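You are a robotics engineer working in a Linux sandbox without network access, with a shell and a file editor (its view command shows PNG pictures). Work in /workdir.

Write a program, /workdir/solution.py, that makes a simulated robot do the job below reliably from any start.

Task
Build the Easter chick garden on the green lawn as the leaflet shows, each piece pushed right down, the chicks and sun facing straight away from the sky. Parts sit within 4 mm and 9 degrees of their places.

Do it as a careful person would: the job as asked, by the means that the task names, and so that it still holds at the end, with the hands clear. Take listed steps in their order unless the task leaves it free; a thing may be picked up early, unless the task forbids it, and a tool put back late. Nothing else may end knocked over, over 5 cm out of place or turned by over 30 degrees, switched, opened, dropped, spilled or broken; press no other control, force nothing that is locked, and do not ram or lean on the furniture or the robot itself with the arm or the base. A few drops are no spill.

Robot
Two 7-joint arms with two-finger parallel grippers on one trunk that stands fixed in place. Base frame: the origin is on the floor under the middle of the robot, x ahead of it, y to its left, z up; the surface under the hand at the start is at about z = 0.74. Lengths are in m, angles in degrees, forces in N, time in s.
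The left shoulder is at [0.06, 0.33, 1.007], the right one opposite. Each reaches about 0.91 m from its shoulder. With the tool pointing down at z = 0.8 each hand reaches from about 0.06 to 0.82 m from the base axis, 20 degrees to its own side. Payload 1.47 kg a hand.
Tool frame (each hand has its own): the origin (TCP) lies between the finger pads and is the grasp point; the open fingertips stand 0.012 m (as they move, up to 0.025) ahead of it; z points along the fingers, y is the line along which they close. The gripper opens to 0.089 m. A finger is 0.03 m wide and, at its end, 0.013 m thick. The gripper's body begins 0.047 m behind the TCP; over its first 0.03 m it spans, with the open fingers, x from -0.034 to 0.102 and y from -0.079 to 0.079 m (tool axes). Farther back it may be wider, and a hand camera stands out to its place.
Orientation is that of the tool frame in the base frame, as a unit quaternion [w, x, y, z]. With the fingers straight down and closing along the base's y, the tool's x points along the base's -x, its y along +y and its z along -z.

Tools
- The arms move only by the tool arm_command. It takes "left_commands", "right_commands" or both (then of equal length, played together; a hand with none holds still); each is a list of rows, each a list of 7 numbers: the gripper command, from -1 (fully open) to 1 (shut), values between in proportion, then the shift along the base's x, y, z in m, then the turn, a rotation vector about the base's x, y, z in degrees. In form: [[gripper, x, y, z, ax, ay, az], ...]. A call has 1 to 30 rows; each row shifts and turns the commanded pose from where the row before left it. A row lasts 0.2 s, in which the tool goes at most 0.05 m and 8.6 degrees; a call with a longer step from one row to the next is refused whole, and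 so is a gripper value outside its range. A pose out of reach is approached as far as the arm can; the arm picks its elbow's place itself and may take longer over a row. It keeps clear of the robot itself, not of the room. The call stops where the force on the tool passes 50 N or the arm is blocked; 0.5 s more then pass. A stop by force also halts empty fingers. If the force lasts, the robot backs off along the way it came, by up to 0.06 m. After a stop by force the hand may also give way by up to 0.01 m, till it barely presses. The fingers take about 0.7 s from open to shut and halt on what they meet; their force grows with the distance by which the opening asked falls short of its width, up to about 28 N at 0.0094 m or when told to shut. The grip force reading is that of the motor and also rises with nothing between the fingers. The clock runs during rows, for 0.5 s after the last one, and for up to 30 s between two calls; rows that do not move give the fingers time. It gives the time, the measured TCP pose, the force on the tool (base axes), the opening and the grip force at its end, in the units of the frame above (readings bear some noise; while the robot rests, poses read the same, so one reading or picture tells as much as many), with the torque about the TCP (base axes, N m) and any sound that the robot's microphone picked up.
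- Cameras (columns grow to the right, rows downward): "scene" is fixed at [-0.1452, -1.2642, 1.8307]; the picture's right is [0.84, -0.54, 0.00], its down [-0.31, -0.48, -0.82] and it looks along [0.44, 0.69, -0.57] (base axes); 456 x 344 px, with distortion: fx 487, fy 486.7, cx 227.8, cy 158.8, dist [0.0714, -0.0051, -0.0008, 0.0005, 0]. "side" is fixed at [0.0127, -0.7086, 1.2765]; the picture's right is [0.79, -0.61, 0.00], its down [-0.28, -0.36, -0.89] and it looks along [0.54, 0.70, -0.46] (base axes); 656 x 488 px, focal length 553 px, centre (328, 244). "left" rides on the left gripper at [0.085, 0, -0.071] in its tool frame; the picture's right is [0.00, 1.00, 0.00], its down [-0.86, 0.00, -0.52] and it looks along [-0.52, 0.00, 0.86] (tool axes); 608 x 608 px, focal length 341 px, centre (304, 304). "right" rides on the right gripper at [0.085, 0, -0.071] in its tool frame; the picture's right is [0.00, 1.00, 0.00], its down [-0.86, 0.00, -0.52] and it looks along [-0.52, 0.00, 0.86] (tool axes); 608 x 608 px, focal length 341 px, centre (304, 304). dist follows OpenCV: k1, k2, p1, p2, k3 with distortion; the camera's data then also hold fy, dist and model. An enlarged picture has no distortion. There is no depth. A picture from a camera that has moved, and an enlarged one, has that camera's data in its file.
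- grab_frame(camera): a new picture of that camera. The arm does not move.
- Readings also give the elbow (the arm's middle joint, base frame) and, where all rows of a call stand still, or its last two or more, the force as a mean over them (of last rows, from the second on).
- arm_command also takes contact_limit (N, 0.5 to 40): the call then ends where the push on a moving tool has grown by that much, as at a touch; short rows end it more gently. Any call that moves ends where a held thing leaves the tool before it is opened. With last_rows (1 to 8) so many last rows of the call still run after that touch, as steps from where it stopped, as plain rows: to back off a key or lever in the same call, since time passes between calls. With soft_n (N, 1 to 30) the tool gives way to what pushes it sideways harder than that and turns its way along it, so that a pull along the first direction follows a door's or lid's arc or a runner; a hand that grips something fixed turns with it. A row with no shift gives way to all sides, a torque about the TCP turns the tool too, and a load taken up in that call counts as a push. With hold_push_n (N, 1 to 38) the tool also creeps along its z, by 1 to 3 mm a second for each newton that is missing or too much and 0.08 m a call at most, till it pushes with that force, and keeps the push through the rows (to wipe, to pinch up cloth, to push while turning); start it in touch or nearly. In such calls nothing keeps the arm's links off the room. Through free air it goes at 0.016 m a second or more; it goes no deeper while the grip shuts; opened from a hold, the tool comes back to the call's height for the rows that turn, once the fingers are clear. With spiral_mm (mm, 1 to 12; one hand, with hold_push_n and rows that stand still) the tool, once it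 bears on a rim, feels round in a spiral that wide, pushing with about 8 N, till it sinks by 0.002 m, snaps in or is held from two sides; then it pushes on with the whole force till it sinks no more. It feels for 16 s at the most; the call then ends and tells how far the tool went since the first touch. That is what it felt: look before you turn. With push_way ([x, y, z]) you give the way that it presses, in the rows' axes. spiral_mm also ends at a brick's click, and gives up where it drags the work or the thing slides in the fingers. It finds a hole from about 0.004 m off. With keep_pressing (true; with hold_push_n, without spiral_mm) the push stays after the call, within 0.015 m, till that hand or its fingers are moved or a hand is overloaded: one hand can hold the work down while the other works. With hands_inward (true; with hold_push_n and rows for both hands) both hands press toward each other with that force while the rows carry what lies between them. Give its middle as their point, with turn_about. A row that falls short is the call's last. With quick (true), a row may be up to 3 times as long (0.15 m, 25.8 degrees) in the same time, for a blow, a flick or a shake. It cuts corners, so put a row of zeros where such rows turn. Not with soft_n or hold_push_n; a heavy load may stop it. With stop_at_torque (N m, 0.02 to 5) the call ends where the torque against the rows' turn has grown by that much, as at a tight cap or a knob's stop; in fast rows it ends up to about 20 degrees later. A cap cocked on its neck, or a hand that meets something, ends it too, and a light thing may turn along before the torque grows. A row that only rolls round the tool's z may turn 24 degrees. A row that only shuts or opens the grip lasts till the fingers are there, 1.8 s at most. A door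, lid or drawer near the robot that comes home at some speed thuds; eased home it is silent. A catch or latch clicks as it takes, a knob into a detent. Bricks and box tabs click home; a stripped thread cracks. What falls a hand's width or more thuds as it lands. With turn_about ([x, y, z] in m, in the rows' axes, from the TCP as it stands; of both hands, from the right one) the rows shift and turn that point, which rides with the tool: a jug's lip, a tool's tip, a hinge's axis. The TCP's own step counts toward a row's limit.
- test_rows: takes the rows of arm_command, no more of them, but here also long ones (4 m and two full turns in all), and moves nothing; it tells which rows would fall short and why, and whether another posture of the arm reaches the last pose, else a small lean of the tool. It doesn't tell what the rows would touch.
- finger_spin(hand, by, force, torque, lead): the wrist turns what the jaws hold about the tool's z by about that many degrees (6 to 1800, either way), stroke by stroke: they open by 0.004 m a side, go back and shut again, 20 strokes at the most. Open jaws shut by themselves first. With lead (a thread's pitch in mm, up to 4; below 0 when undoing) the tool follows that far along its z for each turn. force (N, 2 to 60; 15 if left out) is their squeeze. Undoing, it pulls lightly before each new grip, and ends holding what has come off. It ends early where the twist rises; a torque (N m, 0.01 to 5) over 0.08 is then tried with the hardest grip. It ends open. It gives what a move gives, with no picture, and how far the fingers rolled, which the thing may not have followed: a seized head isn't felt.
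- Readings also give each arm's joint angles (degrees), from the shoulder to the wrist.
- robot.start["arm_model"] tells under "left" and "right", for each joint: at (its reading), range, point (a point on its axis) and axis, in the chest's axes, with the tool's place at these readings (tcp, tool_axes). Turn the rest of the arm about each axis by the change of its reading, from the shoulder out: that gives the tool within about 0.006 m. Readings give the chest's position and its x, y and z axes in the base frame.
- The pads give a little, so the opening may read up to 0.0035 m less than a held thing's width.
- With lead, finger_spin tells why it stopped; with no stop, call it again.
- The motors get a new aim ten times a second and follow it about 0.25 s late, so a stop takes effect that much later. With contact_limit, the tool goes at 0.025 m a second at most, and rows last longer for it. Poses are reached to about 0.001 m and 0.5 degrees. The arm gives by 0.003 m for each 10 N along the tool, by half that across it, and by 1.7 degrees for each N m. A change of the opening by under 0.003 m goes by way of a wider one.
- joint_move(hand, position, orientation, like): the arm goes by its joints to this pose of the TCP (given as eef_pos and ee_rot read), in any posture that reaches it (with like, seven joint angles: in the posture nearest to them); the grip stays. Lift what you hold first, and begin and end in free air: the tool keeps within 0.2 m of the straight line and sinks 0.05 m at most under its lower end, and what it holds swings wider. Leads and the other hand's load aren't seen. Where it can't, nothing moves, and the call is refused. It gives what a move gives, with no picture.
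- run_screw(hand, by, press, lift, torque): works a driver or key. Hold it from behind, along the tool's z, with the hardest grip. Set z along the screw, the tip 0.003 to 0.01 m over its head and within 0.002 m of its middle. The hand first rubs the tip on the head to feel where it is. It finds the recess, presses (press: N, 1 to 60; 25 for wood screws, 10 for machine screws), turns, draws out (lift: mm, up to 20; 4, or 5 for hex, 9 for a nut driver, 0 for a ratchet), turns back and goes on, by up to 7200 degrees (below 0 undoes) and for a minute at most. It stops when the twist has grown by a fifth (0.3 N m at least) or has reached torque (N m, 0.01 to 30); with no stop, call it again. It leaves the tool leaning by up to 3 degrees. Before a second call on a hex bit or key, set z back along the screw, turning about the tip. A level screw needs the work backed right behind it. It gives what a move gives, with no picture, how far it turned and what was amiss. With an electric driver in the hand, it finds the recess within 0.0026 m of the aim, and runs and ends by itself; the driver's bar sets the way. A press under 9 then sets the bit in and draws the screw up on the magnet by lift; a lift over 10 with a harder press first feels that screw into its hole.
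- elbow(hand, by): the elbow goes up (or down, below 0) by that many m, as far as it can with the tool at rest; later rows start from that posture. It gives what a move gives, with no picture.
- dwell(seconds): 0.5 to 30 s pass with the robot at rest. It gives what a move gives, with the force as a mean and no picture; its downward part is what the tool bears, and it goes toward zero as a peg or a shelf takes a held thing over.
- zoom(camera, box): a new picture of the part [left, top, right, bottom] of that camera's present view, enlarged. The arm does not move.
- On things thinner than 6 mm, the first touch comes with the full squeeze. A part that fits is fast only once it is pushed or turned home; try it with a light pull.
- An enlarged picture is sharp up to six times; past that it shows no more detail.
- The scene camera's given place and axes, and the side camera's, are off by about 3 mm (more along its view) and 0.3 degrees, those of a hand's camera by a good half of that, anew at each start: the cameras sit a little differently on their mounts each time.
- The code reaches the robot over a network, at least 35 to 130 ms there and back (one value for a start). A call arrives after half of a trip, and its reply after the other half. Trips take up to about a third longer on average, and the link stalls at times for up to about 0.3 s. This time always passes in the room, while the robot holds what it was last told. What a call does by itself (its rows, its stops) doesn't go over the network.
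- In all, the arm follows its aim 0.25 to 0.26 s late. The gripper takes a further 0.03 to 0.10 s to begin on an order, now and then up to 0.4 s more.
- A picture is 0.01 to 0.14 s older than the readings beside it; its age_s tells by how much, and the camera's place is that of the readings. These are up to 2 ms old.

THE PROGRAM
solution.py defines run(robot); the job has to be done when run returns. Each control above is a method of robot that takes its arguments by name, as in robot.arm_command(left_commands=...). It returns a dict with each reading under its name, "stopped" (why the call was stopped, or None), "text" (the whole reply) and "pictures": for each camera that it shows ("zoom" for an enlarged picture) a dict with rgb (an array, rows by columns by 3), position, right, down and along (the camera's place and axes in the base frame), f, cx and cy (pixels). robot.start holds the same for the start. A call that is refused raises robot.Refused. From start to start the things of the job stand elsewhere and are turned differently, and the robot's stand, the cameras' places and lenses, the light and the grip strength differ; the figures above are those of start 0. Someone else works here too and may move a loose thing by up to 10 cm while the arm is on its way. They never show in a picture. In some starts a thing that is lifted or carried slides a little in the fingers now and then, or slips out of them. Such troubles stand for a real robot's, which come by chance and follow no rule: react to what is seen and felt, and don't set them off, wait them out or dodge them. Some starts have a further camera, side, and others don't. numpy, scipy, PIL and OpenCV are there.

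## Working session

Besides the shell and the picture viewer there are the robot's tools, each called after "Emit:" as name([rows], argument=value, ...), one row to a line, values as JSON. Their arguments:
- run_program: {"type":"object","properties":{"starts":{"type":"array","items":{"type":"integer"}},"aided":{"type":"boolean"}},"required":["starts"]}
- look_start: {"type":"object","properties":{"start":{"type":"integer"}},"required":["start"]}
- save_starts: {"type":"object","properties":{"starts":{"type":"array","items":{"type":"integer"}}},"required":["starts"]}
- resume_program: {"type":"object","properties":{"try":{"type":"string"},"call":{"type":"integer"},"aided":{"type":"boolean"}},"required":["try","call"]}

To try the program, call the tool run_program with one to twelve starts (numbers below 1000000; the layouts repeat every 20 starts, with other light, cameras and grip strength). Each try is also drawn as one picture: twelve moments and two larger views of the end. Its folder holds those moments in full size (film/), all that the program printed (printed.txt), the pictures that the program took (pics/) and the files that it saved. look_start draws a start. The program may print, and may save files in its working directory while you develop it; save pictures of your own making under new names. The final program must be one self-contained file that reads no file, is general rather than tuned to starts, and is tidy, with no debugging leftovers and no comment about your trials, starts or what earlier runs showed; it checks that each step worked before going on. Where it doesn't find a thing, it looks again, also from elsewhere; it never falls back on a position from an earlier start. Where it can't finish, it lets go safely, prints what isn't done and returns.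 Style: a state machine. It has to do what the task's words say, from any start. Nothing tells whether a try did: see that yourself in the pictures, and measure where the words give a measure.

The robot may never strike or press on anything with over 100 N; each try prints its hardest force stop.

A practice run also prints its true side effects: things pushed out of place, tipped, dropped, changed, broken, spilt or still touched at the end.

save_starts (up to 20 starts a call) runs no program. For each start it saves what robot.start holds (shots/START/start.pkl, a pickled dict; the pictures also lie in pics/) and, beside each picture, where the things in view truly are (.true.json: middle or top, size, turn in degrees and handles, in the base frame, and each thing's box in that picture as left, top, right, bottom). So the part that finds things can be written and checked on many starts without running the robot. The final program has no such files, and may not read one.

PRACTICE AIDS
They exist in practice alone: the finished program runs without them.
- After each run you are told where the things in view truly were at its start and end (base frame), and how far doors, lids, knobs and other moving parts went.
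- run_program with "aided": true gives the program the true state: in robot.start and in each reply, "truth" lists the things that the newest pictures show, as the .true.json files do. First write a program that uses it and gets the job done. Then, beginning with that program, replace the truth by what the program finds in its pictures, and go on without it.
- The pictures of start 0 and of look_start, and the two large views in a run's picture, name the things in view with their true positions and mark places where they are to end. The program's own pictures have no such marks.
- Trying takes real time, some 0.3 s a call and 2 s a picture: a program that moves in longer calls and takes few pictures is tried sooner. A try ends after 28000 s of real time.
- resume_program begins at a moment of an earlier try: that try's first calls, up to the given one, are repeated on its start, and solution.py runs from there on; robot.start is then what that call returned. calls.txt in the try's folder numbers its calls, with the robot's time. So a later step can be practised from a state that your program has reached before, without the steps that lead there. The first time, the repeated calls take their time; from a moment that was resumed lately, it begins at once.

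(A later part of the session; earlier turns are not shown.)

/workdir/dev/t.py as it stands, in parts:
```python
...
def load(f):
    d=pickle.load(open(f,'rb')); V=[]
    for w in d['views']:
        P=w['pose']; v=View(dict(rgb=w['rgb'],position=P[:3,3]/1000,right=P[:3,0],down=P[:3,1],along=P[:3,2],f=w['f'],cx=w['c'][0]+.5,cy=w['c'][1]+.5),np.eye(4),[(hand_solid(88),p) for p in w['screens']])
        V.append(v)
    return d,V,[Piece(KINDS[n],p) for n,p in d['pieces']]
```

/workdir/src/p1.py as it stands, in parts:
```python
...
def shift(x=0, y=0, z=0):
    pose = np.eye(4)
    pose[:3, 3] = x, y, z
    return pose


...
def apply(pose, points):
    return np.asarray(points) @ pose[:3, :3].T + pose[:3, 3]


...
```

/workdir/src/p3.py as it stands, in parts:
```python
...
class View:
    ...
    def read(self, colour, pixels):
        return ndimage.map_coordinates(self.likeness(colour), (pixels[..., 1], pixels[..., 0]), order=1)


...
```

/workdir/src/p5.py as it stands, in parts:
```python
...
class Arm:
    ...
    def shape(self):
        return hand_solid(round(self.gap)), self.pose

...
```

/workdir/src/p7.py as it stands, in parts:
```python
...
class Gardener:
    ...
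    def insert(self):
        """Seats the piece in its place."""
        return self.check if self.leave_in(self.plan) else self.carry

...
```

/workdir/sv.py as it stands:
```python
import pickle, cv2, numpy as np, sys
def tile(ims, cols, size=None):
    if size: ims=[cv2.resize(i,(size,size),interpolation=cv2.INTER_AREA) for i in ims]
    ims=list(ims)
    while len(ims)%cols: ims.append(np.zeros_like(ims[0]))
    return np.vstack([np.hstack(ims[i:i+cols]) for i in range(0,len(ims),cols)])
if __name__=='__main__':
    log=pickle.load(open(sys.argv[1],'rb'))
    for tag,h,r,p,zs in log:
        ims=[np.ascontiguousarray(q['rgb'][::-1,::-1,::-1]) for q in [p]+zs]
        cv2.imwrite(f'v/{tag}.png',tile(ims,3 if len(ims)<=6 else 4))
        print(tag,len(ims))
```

```bash
cd /workdir && cut -c1-200 runs/015_start41/log.txt | grep -v "probe\|push \|level\| gap \|  seek" | awk '/short/{n++; if(n>14) next} {print}' | head -190
```

```text
    42 #18 lawn left [544.5 -25.4 780.4] [-0. -0. -0.] [ 1.7 -0.9  0.6] [-0.1 -0.1 -0.1] 0.06 7
    79 #34 lawn right [545.  -24.8 781.9] [ 0. -0.  0.] [-0.9 -0.2 -2.8] [ 0.1  0.  -0.2] 0.05 7
    79 #34 found 20 [('sky', 580, 367, 768, 0), ('chick bod', 570, -262, 769, -125), ('chick bod', 471, -262, 769, -70), ('chick bod', 670, -262, 769, -81), ('chick hea', 670, -340, 769, -141), ('chic
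    79 #34 == nest [-4. 50.  0.]  0
   121 #38 pick left cost 2.85 0.45 heading 89.68 lean 0.0 Grip(point=(0, 0, 15), axis=array([-1.,  0.,  0.]), width=50) False seen True [ 0.5 -0.4  0. ] 0.56
   135 #45 FORCED DROP nest 0.74 [581.8  39.2 967.9]
   138 #47 SETBACK carry forced
   139 #48 == nest [-4. 50.  0.] lost 1
   188 #63 found [580.3  38.2 798.6] up [-0.1 -0.   1. ] front [ 0.2 -1.  -0. ] 0.72 true [-0.3  0.8  0.4] yaw -99 tilt 0
   188 #63 == nest [-4. 50.  0.]  1.5
   210 #68 pick left cost 2.98 0.45 heading 84.09 lean 0.0 Grip(point=(0, 0, 15), axis=array([-1. ,  0.3,  0. ]), width=50) False seen True [-0.4  0.2  0. ] 0.49
   220 #74 carry insert [1000.0, 2.7] False
   240 #86 check nest 2 [ 1.8 -0.6  0.6] [ 1.1 -2.3  0. ] 0.63 true [1.1 2.1 0.6] yaw -1 tilt 0
   240 #86 == egg [-4.  50.  13.5]  0
   248 #88 pick left cost 10.68 0.0 heading 89.92 lean 0.0 Grip(point=(0, 0, 25), axis=array([-1.,  0.,  0.]), width=30) False seen True [-0.4 -0.3 -0. ] 0.76
   258 #94 carry insert [1000.0, 9.7] False
   277 #105 check egg 2 [-0.4 -0.  -0.2] [-0.1  0.1  0. ] 0.79 true [0.5 0.1 1.1] yaw 0 tilt 0
   277 #105 == sun [108.  68.   0.]  0
   281 #107 pick left cost 14.9 0.0 heading 89.74 lean 45.0 Grip(point=(0, 0, 102), axis=(0, 1, 0), width=8) False seen True [ 0.5 -0.3 -0. ] 0.83
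   292 #114 FORCED DROP sun -0.26 [709.7 224.6 923.4]
   295 #116 SETBACK carry forced
   301 #120 == sun [108.  68.   0.] lost 1
   335 #130 short left [ 656.8  193.7 1089.5] [-16.6  48.3 104.9] [ 40.9  -0.3 153. ] [6.5, 58.1, -15.9, 24.0, 23.3, 110.5, 39.0]
   336 #131 short left [ 656.8  193.7 1089.5] [-16.   48.6 103.7] [ 41.1  -0.4 154.1] [6.5, 58.1, -15.8, 23.6, 23.1, 110.8, 38.0]
   336 #132 found [710.6 206.  913.9] up [ 0.   0.2 -1. ] front [ 1.  -0.1 -0. ] 0.33 true [ -0.6   9.  -88.9] yaw 176 tilt 0
   336 #132 == sun [108.  68.   0.]  1.5
   380 #136 pick left cost 44.75 0.0 heading 279.77 lean 35.08 Grip(point=(0, 0, 45), axis=array([-0.3, -1. ,  0. ]), width=6) False seen True [0.3 1.6 0. ] 0.24
   386 #141 SETBACK pick the fingers did not close on the piece as they should
   391 #144 == sun [108.  68.   0.] lost 2.5
   404 #148 short left [657.7 192.5 963.4] [-43.3  25.8   2.6] [ 53.3 -10.5 126.9] [-4.9, 62.5, 13.9, 24.0, 16.8, 107.6, 63.5]
   406 #150 short left [657.7 192.5 963.4] [-42.   25.8   2.4] [ 53.5 -10.4 127.3] [-4.9, 62.2, 13.8, 24.6, 16.8, 107.7, 63.1]
   407 #152 short left [717.7 206.7 971.5] [-22.9 -25.8  -0. ] [-14.5 -27.9 -44.4] [-4.2, 63.9, 14.1, 21.1, 15.5, 109.1, 62.6]
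   408 #153 short left [717.7 206.7 971.5] [-23.5 -25.3   2.1] [-14.  -27.1 -43.4] [-3.6, 64.7, 13.9, 19.5, 14.6, 109.8, 61.8]
   420 #158 short left [ 657.9  225.8 1079.6] [-12.7  17.4  96.9] [ 40.    0.2 150. ] [0.9, 59.5, 9.6, 21.6, 2.5, 109.7, 46.9]
   421 #159 short left [ 657.9  225.8 1079.6] [-10.7  18.   96.1] [ 40.8   0.2 152. ] [1.0, 59.5, 9.7, 21.6, 2.1, 110.2, 45.0]
   425 #162 found [710.3 237.8 902.8] up [-0.  -0.6 -0.8] front [ 1. -0. -0.] 0.4 true [ -0.3 -22.8 -77.8] yaw -179 tilt 0
   425 #162 == sun [108.  68.   0.]  3.0
   467 #166 short left [697.3 222.3 985.9] [-94.3   0.1 -52.2] [ 59.   13.6 161.2] [-4.4, 52.8, 8.4, 21.4, 9.5, 107.5, 88.3]
   468 #167 short left [697.3 222.3 985.9] [-94.1   1.5 -51.4] [ 59.5  13.6 162.1] [-4.3, 54.1, 8.7, 19.1, 9.1, 108.7, 87.5]
   468 #167 SETBACK pick the left arm fell short
   468 #167 == sun [108.  68.   0.]  4.0
   500 #169 short left [697.3 222.3 985.9] [-92.9   2.8 -50.6] [ 60.   13.5 163.2] [-4.2, 54.8, 9.4, 18.0, 8.5, 109.5, 86.5]
   501 #170 short left [697.3 222.3 985.9] [-91.8   3.9 -50.2] [ 60.7  13.4 164.5] [-4.2, 54.6, 9.5, 18.5, 8.4, 109.6, 85.0]
   501 #170 SETBACK pick the left arm fell short
   501 #170 == sun [108.  68.   0.]  5.0
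   534 #173 == sky [ 0. 98.  0.]  0
   539 #175 pick left cost 7.1 0.0 heading 180.12 lean 35.0 Grip(point=(0, 0, 108), axis=(0, 1, 0), width=5) False seen True [-0.   0.6  0. ] 0.71
   549 #181 carry insert [1000.0, 4.4] False
   579 #198 check sky 2 [ 1.   0.2 -0.5] [ 0.3  0.  -0.1] 0.89 true [0.6 0.5 1.1] yaw 0 tilt 0
   579 #198 == red tulip [-112.   60.    0.]  0
   599 #202 pick right cost 3.47 0.0 heading -165.16 lean 15.0 Grip(point=(0, 0, 43.5), axis=array([-0.3,  1. ,  0. ]), width=22) False seen True [-0.3  0.2  0. ] 0.69
   610 #208 carry insert [1000.0, 2.0] False
   632 #221 check red tulip 2 [ 0.1 -0.1  0.2] [-0.7  0.6 -0. ] 0.59 true [-0.1  0.1 -1.1] yaw -0 tilt 0
   632 #221 == purple tulip [-62.  62.   0.]  0
   645 #223 pick right cost 9.08 0.0 heading -180.0 lean 15.0 Grip(point=(0, 0, 43.5), axis=array([0., 1., 0.]), width=22) False seen True [-0.   0.2  0. ] 0.74
   655 #229 carry insert [1000.0, 7.7] False
   675 #240 check purple tulip 2 [ 0.1  0.2 -0.1] [-0.   0.1  0. ] 0.54 true [-0.2 -0.1 -0.8] yaw -21 tilt 0
   675 #240 == pink tulip [55. 60.  0.]  0
   683 #242 pick right cost 2.51 0.0 heading -179.77 lean 15.0 Grip(point=(0, 0, 43.5), axis=array([0., 1., 0.]), width=22) False seen True [-0.7  0.   0. ] 0.7
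   696 #250 carry insert [1000.0, 1.1] False
   717 #262 check pink tulip 2 [ 0.  -0.2 -0.1] [-0.2 -0.3  0. ] 0.5 true [ 0.1 -0.3 -0.8] yaw -0 tilt 0
   717 #262 == purple tulip [-112.  -60.    0.]  0
   723 #264 pick right cost 0.0 0.0 heading -90.08 lean 0.0 Grip(point=(0, 0, 43.5), axis=array([-1.,  0.,  0.]), width=22) False seen True [ 0.   0.5 -0. ] 0.71
   733 #270 carry insert [1000.0, 0.0] False
   754 #281 check purple tulip 2 [0.1 0.3 0.2] [-0.3 -0.6 -0. ] 0.57 true [-0.3 -0.4 -1. ] yaw -0 tilt 0
   754 #281 == red tulip [112. -60.   0.]  0
   759 #283 pick right cost 0.0 0.0 heading -90.08 lean 0.0 Grip(point=(0, 0, 43.5), axis=array([-1.,  0.,  0.]), width=22) False seen True [-0.1 -0.4  0. ] 0.74
   768 #288 carry insert [1000.0, 0.0] False
   789 #300 check red tulip 2 [ 0.1 -0.1 -0.2] [-0.2 -0.6 -0. ] 0.69 true [ 0.  -0.3 -0.7] yaw -0 tilt 0
   789 #300 == chick body [-72.  -5.   0.]  0
   793 #302 pick right cost 1.15 0.29 heading -35.17 lean 0.0 Grip(point=(0, 0, 23.5), axis=array([-1.,  0.,  0.]), width=46) False seen True [-0.1  0.5  0. ] 0.78
   803 #307 carry insert [1000.0, 0.6] False
   828 #322 check chick body 2 [-0.6  0.7  0.6] [0.4 0.5 0.5] 0.82 true [ -71.3 -308.7  -14.8] yaw 19 tilt 0
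   828 #322 == chick body [72. -5.  0.]  0
   835 #324 pick right cost 2.85 0.29 heading -159.44 lean 15.0 Grip(point=(0, 0, 23.5), axis=array([-1.,  0.,  0.]), width=46) False seen True [ 0.4 -0.8  0. ] 0.83
   849 #331 FORCED DROP chick body 0.51 [ 500.8 -178.1  976.3]
   852 #333 SETBACK carry forced
   853 #334 == chick body [72. -5.  0.] lost 1
   911 #353 found [ 501.4 -179.8  815.7] up [ 0.6  0.8 -0.1] front [ 0.7 -0.5 -0.4] 0.36 true [ 4.6  1.8 -5.7] yaw -163 tilt 0
   911 #353 == chick body [72. -5.  0.]  1.5
   959 #358 pick right cost 182.7 0.19 heading -70.91 lean 34.46 Grip(point=(0, 0, 20), axis=array([ 0.1, -0.7,  0.7]), width=43) False seen True [ 0.4 -0.4  0. ] 0.37
   970 #364 carry put_down [1000.0, inf, inf, inf] True
   990 #370 == chick body [72. -5.  0.] lost 2.5
  1050 #390 found [497.7 -46.5 805.1] up [ 0.3  0.9 -0. ] front [ 0.9 -0.3 -0. ] 0.76 true [ 0.3 -0.5 -1.1] yaw 151 tilt 90
  1050 #390 == chick body [72. -5.  0.]  3.0
  1088 #393 pick left cost 111.99 7.14 heading 90.6 lean 36.86 Grip(point=(0, 0, 20), axis=array([ 0.2, -0.9,  0.3]), width=43) False seen True [-0.7  0.3 -0. ] 0.83
  1098 #398 carry restore [1000.0, inf, 79.9, inf] True
  1107 #402 carry put_down [1000.0, inf, inf, inf] False
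  1124 #407 == chick body [72. -5.  0.] lost 4.0
  1182 #426 found [507.7 -60.8 802. ] up [-0.7 -0.2  0.6] front [-0.2  1.   0.2] 0.7 true [ 0.3  0.8 -1. ] yaw -6 tilt 50
  1182 #426 == chick body [72. -5.  0.]  4.5
  1229 #431 pick right cost 81.19 7.14 heading -93.42 lean 26.68 Grip(point=(0, 0, 20), axis=array([ 0.8, -0.2,  0.6]), width=43) False seen True [-0.3 -0.   0. ] 0.76
  1240 #437 carry restore [1000.0, inf, 72.4, inf] True
  1249 #441 carry put_down [1000.0, inf, inf, inf] False
  1265 #446 == chick body [72. -5.  0.] lost 5.5
  1322 #465 found [507.7 -58.1 802.1] up [-0.8  0.1  0.6] front [0.3 1.  0.2] 0.73 true [ 0.3  0.1 -1.1] yaw -6 tilt 50
  1322 #465 == chick body [  0. -40.   0.]  0
  1322 #465 SETBACK pick there is no room to grasp the chick body
  1322 #465 == chick body [  0. -40.   0.] lost 1
  1377 #483 found [ 671.9 -261.3  785.1] up [-0.  0.  1.] front [-1.  -0.2 -0. ] 0.82 true [-163.9  203.3   15.9] yaw -126 tilt 50
  1377 #483 == chick body [  0. -40.   0.]  1.5
  1377 #483 SETBACK pick there is no room to grasp the chick body
  1377 #483 == chick body [  0. -40.   0.] lost 2.5
  1434 #501 found [ 671.7 -261.3  785.1] up [-0.  0.  1.] front [-1.  -0.2 -0. ] 0.81 true [-163.7  203.3   15.9] yaw -126 tilt 50
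  1434 #501 == chick body [  0. -40.   0.]  3.0
  1434 #501 SETBACK pick there is no room to grasp the chick body
  1434 #501 == chick body [  0. -40.   0.] lost 4.0
  1489 #519 found [ 671.9 -261.1  785. ] up [-0.  0.  1.] front [-1.  -0.2  0. ] 0.79 true [-163.9  203.1   16. ] yaw -126 tilt 50
  1489 #519 == chick body [  0. -40.   0.]  4.5
  1489 #519 SETBACK pick there is no room to grasp the chick body
  1489 #519 == chick body [  0. -40.   0.] lost 5.5
  1546 #537 found [ 672.  -261.3  785.1] up [-0.  0.  1.] front [-1.  -0.2 -0. ] 0.82 true [-164.   203.3   15.9] yaw -126 tilt 50
  1546 #537 == chick head [-72.   -5.   44.3]  0
  1567 #541 pick right cost 0.55 0.0 heading -149.87 lean 0.0 Grip(point=(0, 0, 16.5), axis=array([-1. , -0.3,  0. ]), width=31) False seen True [ 0.3 -0.2  0. ] 0.78
  1577 #546 carry insert [1000.0, 0.3] False
  1598 #558 check chick head 2 [-0.3  0.1 -0.3] [ 0.4  0.1 -0.1] 0.69 true [ -69.3 -384.6  -58. ] yaw -30 tilt 0
  1598 #558 == wicket [  0. -98.   0.]  0
  1598 #558 SETBACK pick there is no room to grasp the wicket
  1598 #558 == wicket [  0. -98.   0.] lost 1
  1647 #580 found [638.7 214.6 786.7] up [-0.  0.  1.] front [ 1. -0.  0.] 0.94 true [0.3 0.4 0.3] yaw -180 tilt 2
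  1647 #580 == wicket [  0. -98.   0.]  1.5
  1647 #580 SETBACK pick there is no room to grasp the wicket
  1647 #580 == wicket [  0. -98.   0.] lost 2.5
  1700 #598 found [638.6 214.7 786.8] up [-0. -0.  1.] front [ 1. -0.  0.] 0.93 true [0.4 0.3 0.2] yaw -180 tilt 2
  1700 #598 == wicket [  0. -98.   0.]  3.0
  1700 #598 SETBACK pick there is no room to grasp the wicket
  1700 #598 == wicket [  0. -98.   0.] lost 4.0
  1752 #616 found [638.7 214.7 786.8] up [-0.  0.  1.] front [ 1. -0.  0.] 0.93 true [0.3 0.3 0.2] yaw -180 tilt 2
  1752 #616 == wicket [  0. -98.   0.]  4.5
  1752 #616 SETBACK pick there is no room to grasp the wicket
  1752 #616 == wicket [  0. -98.   0.] lost 5.5
  1806 #634 found [638.6 214.7 786.9] up [-0.  0.  1.] front [ 1. -0.  0.] 0.94 true [0.4 0.3 0.1] yaw -180 tilt 2
  1806 #634 == fence panel [-88. -98.   0.]  0
  1825 #638 pick left cost 2.05 0.0 heading 179.77 lean 0.0 Grip(point=(0, 0, 43.5), axis=(0, 1, 0), width=3) False seen True [-0.   0.1  0. ] 0.59
  1835 #644 carry insert [1000.0, 1.6] False
  1864 #656 check fence panel 2 [ 0.8  0.4 -0.6] [1.1 0.  0.1] 0.84 true [0.4 1.2 0.8] yaw 180 tilt 1
  1864 #656 == fence panel [ 88. -98.   0.]  0
  1869 #658 pick left cost 2.3 0.0 heading 179.89 lean 0.0 Grip(point=(0, 0, 43.5), axis=(0, 1, 0), width=3) False seen True [-0. -0. -0.] 0.57
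  1878 #663 carry insert [1000.0, 1.8] False
  1910 #681 check fence panel 2 [-0.7 -0.4 -1. ] [ 2.4 -0.  -0. ] 0.89 true [ 0.7 -0.4  1. ] yaw 0 tilt 3
  1910 #681 == fence panel [-148.   -5.    0.]  0
  1915 #683 pick left cost 16.54 0.0 heading 0.23 lean 15.0 Grip(point=(0, 0, 43.5), axis=(0, 1, 0), width=3) False seen True [-0.1 -1.7 -0. ] 0.51
  1929 #690 FORCED DROP fence panel 0.76 [563.1 158.6 998.8]
  1931 #692 SETBACK carry forced
  1932 #693 == fence panel [-148.   -5.    0.] lost 1
  1989 #712 found [566.7 144.9 772. ] up [-0.  -0.7  0.7] front [-0.  -0.7 -0.7] 0.79 true [0.3 0.1 1. ] yaw 0 tilt 46
  1989 #712 == fence panel [-148.   -5.    0.]  1.5
  1989 #712 SETBACK pick there is no room to grasp the fence panel
  1989 #712 == fence panel [-148.   -5.    0.] lost 2.5
  2050 #730 found [566.5 145.  772. ] up [-0.  -0.7  0.7] front [0.  0.7 0.7] 0.78 true [ 0.5 -0.   1. ] yaw -180 tilt 46
  2050 #730 == fence panel [-148.   -5.    0.]  3.0
  2050 #730 SETBACK pick there is no room to grasp the fence panel
  2050 #730 == fence panel [-148.   -5.    0.] lost 4.0
  2112 #748 found [566.7 144.9 771.9] up [-0.  -0.7  0.7] front [0.  0.7 0.7] 0.77 true [0.3 0.1 1.1] yaw -180 tilt 46
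  2112 #748 == fence panel [-148.   -5.    0.]  4.5
  2112 #748 SETBACK pick there is no room to grasp the fence panel
  2112 #748 == fence panel [-148.   -5.    0.] lost 5.5
  2174 #766 found [566.6 144.9 772.1] up [-0.  -0.7  0.7] front [0.  0.7 0.7] 0.78 true [0.4 0.1 0.9] yaw -180 tilt 46
  2174 #766 == fence panel [148.  -5.   0.]  0
  2197 #770 pick left cost 3.58 0.0 heading 180.12 lean 25.0 Grip(point=(0, 0, 43.5), axis=(0, 1, 0), width=3) False seen True [-0.2 -2.2 -0. ] 0.4
  2211 #776 FORCED DROP fence panel 0.87 [ 548.4 -110.   997.9]
  2214 #778 SETBACK carry forced
  2215 #779 == fence panel [148.  -5.   0.] lost 1
  2280 #798 found [557.  -97.2 809.2] up [0.1 0.6 0.8] front [-0.2 -0.8  0.6] 0.81 true [-0.   0.2 -0.2] yaw -0 tilt 39
  2280 #798 == fence panel [148.  -5.   0.]  1.5
  2309 #802 pick right cost 28.44 2.8 heading -187.09 lean 40.81 Grip(point=(0, 0, 43.5), axis=(0, 1, 0), width=3) False seen True [-1.   0.2 -0. ] 0.63
  2322 #810 carry insert [1000.0, 1.1] True
  2330 #814 carry insert [1000.0, 1.7] False
  2350 #823 SETBACK insert the right arm stopped: stopped in row 3 (right hand): the held thing left the tool; the commanded pose is now the measured one
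  2355 #826 == fence panel [148.  -5.   0.]  2.5
  2363 #829 pick right cost 1.59 0.0 heading 0.23 lean 0.0 Grip(point=(0, 0, 43.5), axis=(0, 1, 0), width=3) False seen True [1.6 0.3 0. ] 0.49
  2375 #837 carry insert [1000.0, 0.6] False
  2406 #853 check fence panel 2 [ 1.2  0.3 -2. ] [ 2.1 -0.   0.6] 0.67 true [-0.3  2.1  0.5] yaw -1 tilt 2
  2428 #861 check nest 3 [-0.5  0.6  0.3] [-1.1  2.1  0. ] 0.72 true [-0.7  0.3 -0.8] yaw -0 tilt 0
  2428 #861 check egg 3 [0.1 0.5 0.7] [ 0.2 -0.1  0. ] 0.68 true [-0.4 -0.2 -1.4] yaw -0 tilt 0
  2428 #861 check sky 3 [ 0.4  1.1 -0.6] [-3.3  0.   0.1] 0.87 true [-0.2  0.1 -0.2] yaw -0 tilt 3
  2428 #861 check red tulip 3 [-0.1  0.9 -1.1] [ 0.1 -0.5 -0. ] 0.51 true [0.2 0.5 0.2] yaw -0 tilt 0
  2428 #861 check purple tulip 3 [ 0.   0.6 -1. ] [-0.1 -0.7 -0. ] 0.64 true [0.4 0.5 0.1] yaw -21 tilt 0
  2428 #861 check pink tulip 3 [-0.7  0.9 -1.4] [-1.3 -3.  -0. ] 0.47 true [-0.3  0.   0.5] yaw 1 tilt 4
  2428 #861 check purple tulip 3 [-0.4  0.8 -0.8] [0.  0.2 0. ] 0.61 true [ 0.3 -0.5 -0.1] yaw -0 tilt 0
  2428 #861 check red tulip 3 [ 0.5  0.5 -0.8] [-0.8 -0.7  0. ] 0.5 true [ 0.2  1.1 -0.2] yaw -0 tilt 0
  2428 #861 check chick body 3 [-0.2  0.2  0.3] [ 0.2 -0.7  0.1] 0.8 true [ -32.9 -104.6    3.5] yaw -116 tilt 50
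  2428 #861 check chick head 3 [-0.5  0.9 -0.6] [ 0.4 -0.4  0.1] 0.62 true [ -70.  -384.8  -57.6] yaw -30 tilt 0
  2428 #861 check fence panel 3 [ 0.1  0.1 -0.4] [1.1 0.  0.1] 0.78 true [ 0.3 -0.1 -1. ] yaw 180 tilt 1
  2428 #861 check fence panel 3 [ 0.6  0.  -0.6] [ 2.7 -0.4  0.1] 0.74 true [-0.1  0.3 -0.9] yaw -0 tilt 3
  2428 #861 check fence panel 3 [ 0.4 -0.3 -0.1] [-3.6  0.9 -0.5] 0.54 true [ 0.3  0.9 -1.3] yaw 0 tilt 2
```

```bash
cd /workdir && cat dev/t.py | head -80; cat > dev/reach.py <<'EOF'
import pickle, sys, numpy as np
sys.path.insert(0,'/workdir')
import os; os.chdir('/tmp')
exec(open('/workdir/src/p1.py').read())
rows=[]
for run in ('015_start40','015_start41'):
    T=pickle.load(open(f'/workdir/runs/{run}/trace.pkl','rb'))
    for i,(n,kw,o) in enumerate(T):
        for name,side in (('left',1),('right',-1)):
            if name+'_eef_pos' not in o: continue
            w,x,y,z=o[name+'_ee_rot']; P=shift(*np.array(o[name+'_eef_pos'])*1000); P[:3,:3]=Rotation.from_quat((x,y,z,w)).as_matrix()
            t=apply(inv(P),np.array([60,330*side,1007]))+(0,0,247)
            s=np.hypot(t[2],norm(t[:2])-76)
            rows.append((s,norm(t),*o[name+'_joint angles'],side,'reach' in o['text'] and name+'_commands' in kw))
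R=np.array(rows,float)
np.set_printoptions(precision=1,suppress=True,linewidth=200)
for lo in range(15,70,5):
    m=(R[:,5]>=lo)&(R[:,5]<lo+5)
    if m.any(): print(lo,m.sum(),R[m,0].min(),R[m,0].max(),R[m,1].min(),R[m,1].max())
print(R[R[:,-1]>0][::6])
T=pickle.load(open(f'/workdir/runs/015_start40/trace.pkl','rb'))
for i in (89,269,289,858): print(i,T[i][2]['text'][:700],'\n')
EOF
python dev/reach.py
```

```text
import sys, pickle, time, json, glob
sys.path.insert(0,'/workdir')
DEBUG=False
exec(''.join(open(f'/workdir/src/p{i}.py').read() for i in (1,2,3,4) if glob.glob(f'/workdir/src/p{i}.py')))
from sv import tile
np.set_printoptions(precision=2,suppress=True,linewidth=200)
def toolpose(r,h):
    q=r[h+'_ee_rot']; T=shift(*np.array(r[h+'_eef_pos'])*1000); T[:3,:3]=Rotation.from_quat([*q[1:],q[0]]).as_matrix(); return T
def P_(x, y, yaw): return shift(x, y, 768) @ turn('z', yaw)
TRUE = [(SKY, P_(580, 367, 0)), (SUN, P_(710, 215, -90)), (WICKET, P_(639, 215, -90)), (NEST, P_(550, 212, -90)), (EGG, P_(460, 212, -90))] + [(PANEL, P_(x, y, 0)) for x in (505, 655) for y in (276, 321)] \
  + [(c, P_(x, -405, -90)) for c, x in zip((RED,PURPLE,PURPLE,RED,PINK), (456, 518, 580, 642, 704))] + [(BODY, P_(x, -262, a - 90)) for x, a in ((470, 20), (570, -35), (670, 10))] + [(HEAD, P_(x, -340, a - 90)) for x, a in ((470, -30), (570, 15), (670, -50))]
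def overlay(v, things, screens=(), k=1):
    im = cv2.resize(v.rgb[..., ::-1], None, fx=k, fy=k, interpolation=cv2.INTER_CUBIC)
    for s, T in things:
        P,o,c=outline(s,T,v,screens)
        for u in (v.project(apply(T,P))+.5)*k-.5: cv2.circle(im,tuple(int(x) for x in np.clip(u*16,-1e5,1e5)),16,(255,0,255),-1,cv2.LINE_AA,4)
    return np.ascontiguousarray(im[::-1, ::-1])
def survey(n):
    log=pickle.load(open(f'/workdir/runs/010_start{n}/survey.pkl','rb')); out={}
    for hand in ('left','right'):
        V=[View(l[3],np.eye(4)) for l in log if l[1]==hand and l[0][:-1]==hand]
        L=match_lawn(V[0]); L,M,e=calibrate(V,L); out[hand]=(L,M,V,e)
    return {l[0]:l for l in log},out
KINDS={k.name:k for k,_,_ in LEAFLET}
def load(f):
    d=pickle.load(open(f,'rb')); V=[]
    for w in d['views']:
        P=w['pose']; v=View(dict(rgb=w['rgb'],position=P[:3,3]/1000,right=P[:3,0],down=P[:3,1],along=P[:3,2],f=w['f'],cx=w['c'][0]+.5,cy=w['c'][1]+.5),np.eye(4),[(hand_solid(88),p) for p in w['screens']])
        V.append(v)
    return d,V,[Piece(KINDS[n],p) for n,p in d['pieces']]
15 15 647.2924361864228 648.7783088328089 704.7729419257411 722.7083471183321
20 35 647.3002074467122 649.2341162612674 680.2919726956783 722.6211338734302
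25 6 648.3144677350924 648.6128675807822 704.3478575829631 722.4152538095786
45 7 630.5045612617566 634.9162578911918 703.2487840378711 708.4931520753702
50 5 622.7424418580971 627.8531825517205 663.475882230047 699.8585999199926
55 8 615.3435203971917 616.9163208221117 685.0134468714746 686.472640331848
60 9 602.1846719556095 610.1080752556818 669.6085870176574 677.5063831028925
65 23 588.9347902115102 604.0681468284831 655.8198019345996 672.5423110173516
[[ 647.9  706.4   22.    65.3  -11.    19.    31.8  122.7   41.7    1.     1. ]
 [ 648.   704.8   24.1   65.4  -10.7   18.4   28.   124.5   35.1    1.     1. ]
 [ 648.5  716.8   23.9   61.7  -24.4   25.2   31.4  105.8   43.3    1.     1. ]
 [ 648.5  722.3   19.3   61.6  -11.1   26.1   19.2   91.2   96.5    1.     1. ]
 [ 647.3  680.5   11.8   65.6  -40.9   20.2   47.   150.3   12.5    1.     1. ]
 [ 571.5  640.7  175.3  -61.1  -90.    74.6  -72.2  108.4  -43.7    1.     1. ]
 [ 526.1  595.3  174.2  -19.  -134.9   94.4  -13.8   72.1  175.4    1.     1. ]
 [ 542.2  614.2  175.3  -62.3  -89.5   85.3  -62.    91.8  141.     1.     1. ]
 [ 544.7  616.6  175.4  -57.7  -94.    85.   -57.    88.6   51.4    1.     1. ]
 [ 558.4  633.7  175.2  -57.5  -88.8   79.3  -78.5   91.3   75.9    1.     1. ]
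 [ 557.6  632.9  175.6  -55.1  -92.3   79.7  -75.6   88.5   75.6    1.     1. ]
 [ 553.4  629.   175.4  -57.9  -91.    81.   -78.8   89.2   76.7    1.     1. ]
 [ 561.6  636.2  175.6  -58.8  -89.8   78.4  -70.6   89.5   59.6    1.     1. ]
 [ 560.2  634.9  175.5  -57.9  -90.8   79.1  -70.3   88.3   60.9    1.     1. ]
 [ 648.8  713.8    6.5   58.1  -15.8   23.6   23.1  110.8   38.     1.     1. ]
 [ 649.2  715.1    0.8   59.7    9.6   21.3    2.8  109.6   48.2    1.     1. ]
 [ 648.5  715.2   -4.2   54.6    9.5   18.5    8.4  109.6   85.     1.     1. ]
 [ 648.6  681.2    1.2   63.6  -12.9   21.4   24.8  146.9   15.6    1.     1. ]]
89 clock: 260.3
left_eef_pos: [0.5693, 0.0415, 0.9569]
left_ee_rot: [0.038, 0.95, 0.123, -0.286]
left_ft_force: [-0.5, 1.3, 0.0]
left_torque: [0.0, -0.02, 0.03]
left_finger_gap: 0.0889
left_grip_force: 0.1
left_joint angles: [22.2, 64.8, -11.1, 19.8, 31.3, 122.7, 40.5]
left_elbow: [0.3302, 0.2308, 1.0862]
left hand out of reach, approached as far as the arm can: row 1 (row 1: the arm is stretched; short by 0.003 m and 6.0 degrees)
right_eef_pos: [0.4016, -0.379, 1.0356]
right_ee_rot: [-0.001, 0.5, 0.866, 0.0]
right_ft_force: [-0.8, 0.4, -1.2]
right_torque: [0.0, 0.04, -0.01]
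right_finger_gap: 0.0889
right_grip_force: 0.2
right_joint angles: [20.8, -28.8, -23.3, 130.3, -11.2, 76.8, -117.3]
right 

269 clock: 768.3
left_eef_pos: [0.5285, 0.2309, 0.9943]
left_ee_rot: [0.029, 0.896, 0.06, -0.44]
left_ft_force: [-0.7, 0.0, -0.5]
left_torque: [0.0, 0.03, -0.02]
left_finger_gap: 0.0889
left_grip_force: 0.1
left_joint angles: [11.8, 65.6, -40.9, 20.2, 47.0, 150.3, 12.5]
left_elbow: [0.3425, 0.3044, 1.0912]
left hand out of reach, approached as far as the arm can: row 1 (row 1: the arm is stretched; short by 0.008 m and 6.0 degrees)
right_eef_pos: [0.3981, -0.3803, 1.0347]
right_ee_rot: [0.001, 0.5, 0.866, -0.003]
right_ft_force: [0.5, -0.3, -0.4]
right_torque: [0.0, 0.0, -0.02]
right_finger_gap: 0.0888
right_grip_force: 0.1
right_joint angles: [8.6, -27.7, -13.6, 131.2, -6.8, 75.9, -122.0]
right 

289 clock: 822.2
left_eef_pos: [0.4576, -0.0403, 0.9737]
left_ee_rot: [0.177, -0.428, 0.882, 0.083]
left_ft_force: [-0.1, -0.4, 0.4]
left_mean force: [0.2, 0.06, 0.03]
left_torque: [0.0, 0.03, -0.02]
left_finger_gap: 0.0889
left_grip_force: 0.0
left_joint angles: [175.5, -55.5, -88.7, 90.5, -71.1, 107.1, -44.1]
left_elbow: [0.3067, 0.2953, 1.174]
right_eef_pos: [0.398, -0.3805, 1.0349]
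right_ee_rot: [0.001, 0.5, 0.866, -0.003]
right_ft_force: [0.8, 0.2, 0.1]
right_mean force: [-0.47, -0.03, 0.21]
right_torque: [-0.02, -0.01, 0.0]
right_finger_gap: 0.0888
right_grip_force: 0.1
right_joint angles: [8.6, -27.7, -13.7, 131.2, -6.8, 76.0, -122.0]
right_elbow: [-0.0279, -0.3557, 1.2865]
left joints al 

858 clock: 2061.2
left_eef_pos: [0.447, -0.1081, 0.933]
left_ee_rot: [0.001, 0.708, 0.706, -0.002]
left_ft_force: [0.1, -0.8, 0.6]
left_torque: [0.0, 0.01, 0.02]
left_finger_gap: 0.0149
left_grip_force: 0.0
left_joint angles: [175.4, -64.1, -89.5, 87.0, -64.1, 91.5, 172.8]
left_elbow: [0.3247, 0.2968, 1.1338]
left hand out of reach, approached as far as the arm can: row 2 (row 2: joint 1, 7 at its end (1 is at the shoulder); short by 0.017 m and 0.0 degrees)
right_eef_pos: [0.5179, -0.3235, 0.9969]
right_ee_rot: [-0.403, 0.58, -0.579, -0.408]
right_ft_force: [0.2, -0.7, -0.7]
right_torque: [-0.01, -0.02, -0.01]
right_finger_gap: 0.0884
right_grip_force: 0.1
right_joint angles: [-14.3, 17.0, -14. 
```

```bash
cd /workdir && ls runs/013_start30 | head -20; cat > dev/j1.py <<'EOF'
import pickle, sys, glob, numpy as np
np.set_printoptions(precision=0,suppress=True,linewidth=200)
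for f in sys.argv[1:]:
    T=pickle.load(open(f+'/trace.pkl','rb'))
    for name in ('left','right'):
        J=np.array([o[name+'_joint angles'] for n,kw,o in T if name+'_joint angles' in o])
        print(f[-11:],name,J.min(0),J.max(0))
EOF
python dev/j1.py runs/013_start3[0-2] runs/015*; python - <<'EOF'
import pickle, numpy as np
T=pickle.load(open('/workdir/runs/015_start40/trace.pkl','rb'))
for i in range(266,292):
    n,kw,o=T[i]
    if 'left_joint angles' in o and 'left_commands' in kw: print(i,len(kw['left_commands']),o['left_eef_pos'],o['left_joint angles'],o['left_elbow'])
EOF
```

```text
calls.txt
dump_1086.3.pkl
dump_1170.3.pkl
film
film.png
fit_0147.4_nest.jpg
fit_0165.4_nest.jpg
fit_0189.9_egg.jpg
fit_0208.1_egg.jpg
fit_0233.2_sun.jpg
fit_0251.5_sun.jpg
fit_0273.6_sky.jpg
fit_0300.9_sky.jpg
fit_0349.1_redtulip.jpg
fit_0368.2_redtulip.jpg
fit_0394.7_purpletulip.jpg
fit_0414.7_purpletulip.jpg
fit_0440.8_pinktulip.jpg
fit_0463.2_pinktulip.jpg
fit_0489.3_purpletulip.jpg
013_start30 left [ -26.  -29.  -30.   59.  -36.   -2. -153.] [ 51.  44.  41. 144.  56.  99. 155.]
013_start30 right [ -91.  -40.  -80.   79.  -67.    0. -161.] [ 90.  58. 110. 158.  78. 108. 175.]
013_start31 left [ -11.  -38.  -74.   58.  -36.   -1. -154.] [ 89.  43.  25. 144.  58. 102. 127.]
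013_start31 right [ -93.  -32.  -48.   71.  -64.   -1. -158.] [ 65.  54. 108. 158.  80. 106. 175.]
013_start32 left [ -30.  -29.  -30.   58.  -37.   -2. -154.] [ 54.  45.  47. 144.  56.  98. 171.]
013_start32 right [-137.  -56.  -52.   75.  -61.   -3. -157.] [ 67.  48. 128. 156.  66. 110. 137.]
015_start40 left [  -3. -100. -138.   17.  -99.    2. -153.] [176.  66.   7. 150.  77. 150. 175.]
015_start40 right [ -42.  -31.  -45.   52. -109.  -32. -160.] [ 62.  46.  55. 154.  94. 130. 139.]
015_start41 left [ -12.  -49.  -64.   16.  -37.   -1. -176.] [ 68.  65.  14. 150.  74. 150. 125.]
015_start41 right [   6.  -62. -124.   58.  -72.   10. -160.] [176.  65.   5. 154.  77. 137. 136.]
268 30 [0.5289, 0.2313, 0.9946] [11.7, 65.7, -41.3, 20.2, 47.8, 150.4, 13.0] [0.3435, 0.3072, 1.0915]
269 15 [0.5285, 0.2309, 0.9943] [11.8, 65.6, -40.9, 20.2, 47.0, 150.3, 12.5] [0.3425, 0.3044, 1.0912]
270 30 [0.5279, 0.2267, 0.9939] [13.6, 64.5, -37.5, 21.3, 40.6, 148.9, 8.8] [0.3428, 0.2926, 1.0941]
271 1 [0.5278, 0.2265, 0.9938] [13.6, 64.5, -37.5, 21.3, 40.6, 148.9, 8.8] [0.3428, 0.2926, 1.0941]
273 14 [0.6172, 0.0425, 0.9848] [60.3, 43.7, -56.2, 68.1, 35.4, 85.2, 19.7] [0.208, 0.1576, 1.1991]
275 20 [0.6032, 0.0936, 0.9764] [72.4, 39.2, -73.4, 91.7, 53.4, 77.9, 91.1] [0.1683, 0.1562, 1.2256]
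277 30 [0.5407, 0.0724, 1.0868] [67.5, 15.7, -39.8, 83.1, -4.7, 82.9, -97.2] [0.1353, 0.2368, 1.2802]
278 10 [0.5284, 0.0704, 1.1045] [67.0, 3.8, -34.7, 94.0, -9.4, 73.2, -130.6] [0.1134, 0.2828, 1.296]
280 30 [0.5954, 0.0837, 1.1139] [54.1, 36.9, -56.8, 53.6, 30.7, 102.1, 20.4] [0.2104, 0.1942, 1.2216]
282 20 [0.5768, 0.1369, 1.1073] [74.8, 28.8, -82.3, 82.9, 43.8, 91.2, 95.4] [0.1502, 0.2032, 1.2597]
284 30 [0.4039, 0.3716, 1.0374] [77.4, -61.3, -51.7, 126.3, -44.7, 98.8, -75.2] [0.0459, 0.5762, 1.1754]
285 4 [0.3976, 0.3801, 1.0355] [77.1, -63.7, -51.5, 126.6, -45.4, 100.6, -82.2] [0.0474, 0.581, 1.1658]
286 17 [0.4155, -0.0462, 0.9631] [156.9, -13.8, -96.0, 119.8, -50.8, 58.7, -82.8] [0.1503, 0.3093, 1.2906]
288 30 [0.4578, -0.0401, 0.9735] [175.5, -55.6, -88.7, 90.5, -71.1, 107.1, -44.0] [0.3048, 0.2988, 1.177]
289 1 [0.4576, -0.0403, 0.9737] [175.5, -55.5, -88.7, 90.5, -71.1, 107.1, -44.1] [0.3067, 0.2953, 1.174]
290 23 [0.4596, -0.0391, 0.9738] [175.4, -55.6, -88.9, 90.0, -70.7, 107.1, -42.8] [0.305, 0.2976, 1.1739]
```

```bash
cd /workdir && for s in 30 38 34; do echo "== $s"; grep -n -B6 -A2 "SETBACK" runs/013_start$s/log.txt | cut -c1-220 | head -12; done; python - <<'EOF'
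import pickle, numpy as np
for s,c in ((30,498),(38,515),(34,221)):
    T=pickle.load(open(f'/workdir/runs/013_start{s}/trace.pkl','rb'))
    print('==',s)
    for i in range(c-5,c+1):
        n,kw,o=T[i]
        h='left' if 'left_commands' in kw else 'right'
        if h+'_commands' in kw: print(i,len(kw[h+'_commands']),o['clock'],o[h+'_eef_pos'],o[h+'_finger_gap'],o['stopped'])
EOF
```

```text
== 30
167-   984 #483   level [  0.1  -0.2 -11.2] False [0.1, -1.2, -0.2]
168-   987 #484   push [-0.1 -0.5  0.5] True [-0.5, 1.0, 0.5]
169-   992 #489 check fence panel [ 0.2 -0.2  0.2] [1.  0.2 1.2] 0.59 true [2.3 0.4 0.5] yaw -0 tilt 2
170-   992 #489 == fence panel left [-148.   -5.    0.]
171-   998 #491 pick 180 0 cost 0.5 0.0 seen [ 0.2 -0.  -0. ] -0.3 0.56
172-  1006 #496 gap 2.6 force [1.1, 0.0, -0.5]
173:  1010 #498 SETBACK inspect left arm: stopped in row 7 (left hand): the held thing left the tool; the commanded pose is now the measured one
174-  1010 #498 gap 0.1 at [641.1 256.2 999.8]
175-  1086 #529 == fence panel left [148.  -5.   0.]
== 38
183-  1000 #500   level [  0.9  -0.4 -12.3] False [0.8, 1.0, -0.2]
184-  1002 #501   push [ 0.6  0.4 -0.1] True [-0.9, 0.6, -0.3]
185-  1007 #506 check fence panel [ 0.5  0.7 -1.2] [1.8 0.3 0.1] 0.63 true [-0.6  0.3  0.5] yaw -0 tilt 0
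186-  1007 #506 == fence panel left [148.  -5.   0.]
187-  1016 #508 pick 180 -25 cost 3.6 0.0 seen [-0.1 -0.1  0. ] 0.2 0.66
188-  1023 #513 gap 2.5 force [-0.4, -1.0, 0.0]
189:  1026 #515 SETBACK inspect left arm: stopped in row 7 (left hand): the held thing left the tool; the commanded pose is now the measured one
190-  1026 #515 gap 0.0 at [ 637.5  300.1 1000.6]
191-  1112 #554 check nest [-0.5  0.1  0.7] [-0.4 -1.  -0. ] 0.69 true [0.4 0.2 1.6] yaw -90 tilt 0
== 34
66-   442 #205   probe (0, 0) [-0.2  0.   3.4] -> [-0.1 -0.  -5.4] False [0.2, -0.8, 0.3]
67-   446 #206   push [-0.1 -0.1 -1.3] True [-1.0, -0.1, 0.9]
68-   451 #211 check pink tulip [ 0.1 -0.2 -0.1] [-0.6 -0.3 -0. ] 0.69 true [-0.6  0.6 -0.6] yaw -90 tilt 0
69-   451 #211 == purple tulip right [-112.  -60.    0.]
70-   458 #213 pick 270 0 cost 0.0 0.0 seen [-0.4  0.4 -0. ] -0.0 0.72
71-   464 #217 gap 22.1 force [0.4, -0.1, 0.0]
72:   473 #221 SETBACK inspect right arm: stopped in row 9 (right hand): the held thing left the tool; the commanded pose is now the measured one
73-   473 #221 gap 0.3 at [ 478.8  -29.4 1004.6]
74-   547 #252 == red tulip right [112. -60.   0.]
--
147-   925 #459   probe (0, 0) [ 0.1 -0.4  3.2] -> [ 0.6 -0.1  1.4] True [-0.2, -0.1, 0.0]
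148-   928 #461   probe (0, 0) [-0.2 -0.2  3.6] -> [-0.8 -0.2  1.3] True [0.9, -0.7, 0.8]
== 30
493 2 1004.1 [0.6535, 0.2767, 0.8245] 0.0188 None
494 1 1005.6 [0.6535, 0.2767, 0.8246] 0.0026 None
495 1 1006.5 [0.6535, 0.2767, 0.8246] 0.0026 None
496 7 1008.5 [0.6535, 0.2767, 0.8468] 0.0026 None
497 17 1010.5 [0.6411, 0.2562, 0.9998] 0.0001 stopped in row 7 (left hand): the held thing left the tool; the commanded pose is now the measured one
498 1 1011.6 [0.6427, 0.26, 0.9993] 0.0148 None
== 38
510 2 1020.7 [0.6488, 0.3234, 0.8228] 0.0187 None
511 1 1021.9 [0.6488, 0.323, 0.8229] 0.0025 None
512 1 1022.6 [0.6488, 0.323, 0.8229] 0.0025 None
513 7 1024.6 [0.6482, 0.3236, 0.8448] 0.0025 None
514 18 1026.5 [0.6375, 0.3001, 1.0006] 0.0 stopped in row 7 (left hand): the held thing left the tool; the commanded pose is now the measured one
515 1 1027.5 [0.6387, 0.307, 0.9989] 0.0146 None
== 34
216 1 463.9 [0.5191, -0.4045, 0.8266] 0.0221 None
217 7 465.9 [0.518, -0.4041, 0.8488] 0.0221 None
218 19 470.4 [0.4825, -0.0317, 1.0052] 0.0221 None
220 18 472.9 [0.4788, -0.0294, 1.0046] 0.0003 stopped in row 9 (right hand): the held thing left the tool; the commanded pose is now the measured one
221 1 474.1 [0.4789, -0.0291, 1.005] 0.0342 None
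```

```bash
cd /workdir && ls runs/015_start40/*.pkl runs/015_start41/*.pkl runs/013*/dump* | tr '\n' ' '; cat sv.py | head -30; python - <<'EOF'
import cv2, numpy as np, glob
ims=[cv2.imread(f) for f in sorted(glob.glob('/workdir/runs/015_start40/fit_*nest.jpg'))]
print([i.shape for i in ims])
W=max(i.shape[1] for i in ims)
ims=[np.pad(i,((0,0),(0,W-i.shape[1]),(0,0))) for i in ims[:3]]
im=np.vstack(ims); cv2.imwrite('/workdir/v/a.png',cv2.resize(im,None,fx=.7,fy=.7,interpolation=cv2.INTER_AREA))
EOF
```

```text
runs/013_start28/dump_1081.9.pkl runs/013_start29/dump_1094.8.pkl runs/013_start30/dump_1086.3.pkl runs/013_start30/dump_1170.3.pkl runs/013_start31/dump_1073.4.pkl runs/013_start32/dump_1072.2.pkl runs/013_start33/dump_1088.5.pkl runs/013_start34/dump_0546.6.pkl runs/013_start34/dump_1019.7.pkl runs/013_start34/dump_1329.5.pkl runs/013_start35/dump_1065.0.pkl runs/013_start36/dump_1039.7.pkl runs/013_start37/dump_1067.7.pkl runs/013_start38/dump_1099.5.pkl runs/013_start38/dump_1112.5.pkl runs/013_start39/dump_1048.0.pkl runs/015_start40/dump_0192.3.pkl runs/015_start40/dump_0295.9.pkl runs/015_start40/dump_0416.7.pkl runs/015_start40/dump_0527.9.pkl runs/015_start40/dump_0606.9.pkl runs/015_start40/dump_0802.5.pkl runs/015_start40/dump_0924.0.pkl runs/015_start40/dump_1028.5.pkl runs/015_start40/dump_1331.7.pkl runs/015_start40/dump_1386.9.pkl runs/015_start40/dump_1442.3.pkl runs/015_start40/dump_1498.1.pkl runs/015_start40/dump_1901.2.pkl runs/015_start40/trace.pkl runs/015_start41/dump_0187.9.pkl runs/015_start41/dump_0336.1.pkl runs/015_start41/dump_0424.9.pkl runs/015_start41/dump_0911.1.pkl runs/015_start41/dump_1050.5.pkl runs/015_start41/dump_1181.5.pkl runs/015_start41/dump_1322.2.pkl runs/015_start41/dump_1377.3.pkl runs/015_start41/dump_1433.5.pkl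 runs/015_start41/dump_1489.2.pkl runs/015_start41/dump_1546.4.pkl runs/015_start41/dump_1647.0.pkl runs/015_start41/dump_1699.7.pkl runs/015_start41/dump_1752.1.pkl runs/015_start41/dump_1805.9.pkl runs/015_start41/dump_1988.8.pkl runs/015_start41/dump_2050.5.pkl runs/015_start41/dump_2112.1.pkl runs/015_start41/dump_2174.0.pkl runs/015_start41/dump_2280.1.pkl runs/015_start41/trace.pkl import pickle, cv2, numpy as np, sys
def tile(ims, cols, size=None):
    if size: ims=[cv2.resize(i,(size,size),interpolation=cv2.INTER_AREA) for i in ims]
    ims=list(ims)
    while len(ims)%cols: ims.append(np.zeros_like(ims[0]))
    return np.vstack([np.hstack(ims[i:i+cols]) for i in range(0,len(ims),cols)])
if __name__=='__main__':
    log=pickle.load(open(sys.argv[1],'rb'))
    for tag,h,r,p,zs in log:
        ims=[np.ascontiguousarray(q['rgb'][::-1,::-1,::-1]) for q in [p]+zs]
        cv2.imwrite(f'v/{tag}.png',tile(ims,3 if len(ims)<=6 else 4))
        print(tag,len(ims))
[(608, 2432, 3), (608, 1824, 3), (608, 2432, 3), (608, 2432, 3)]
```

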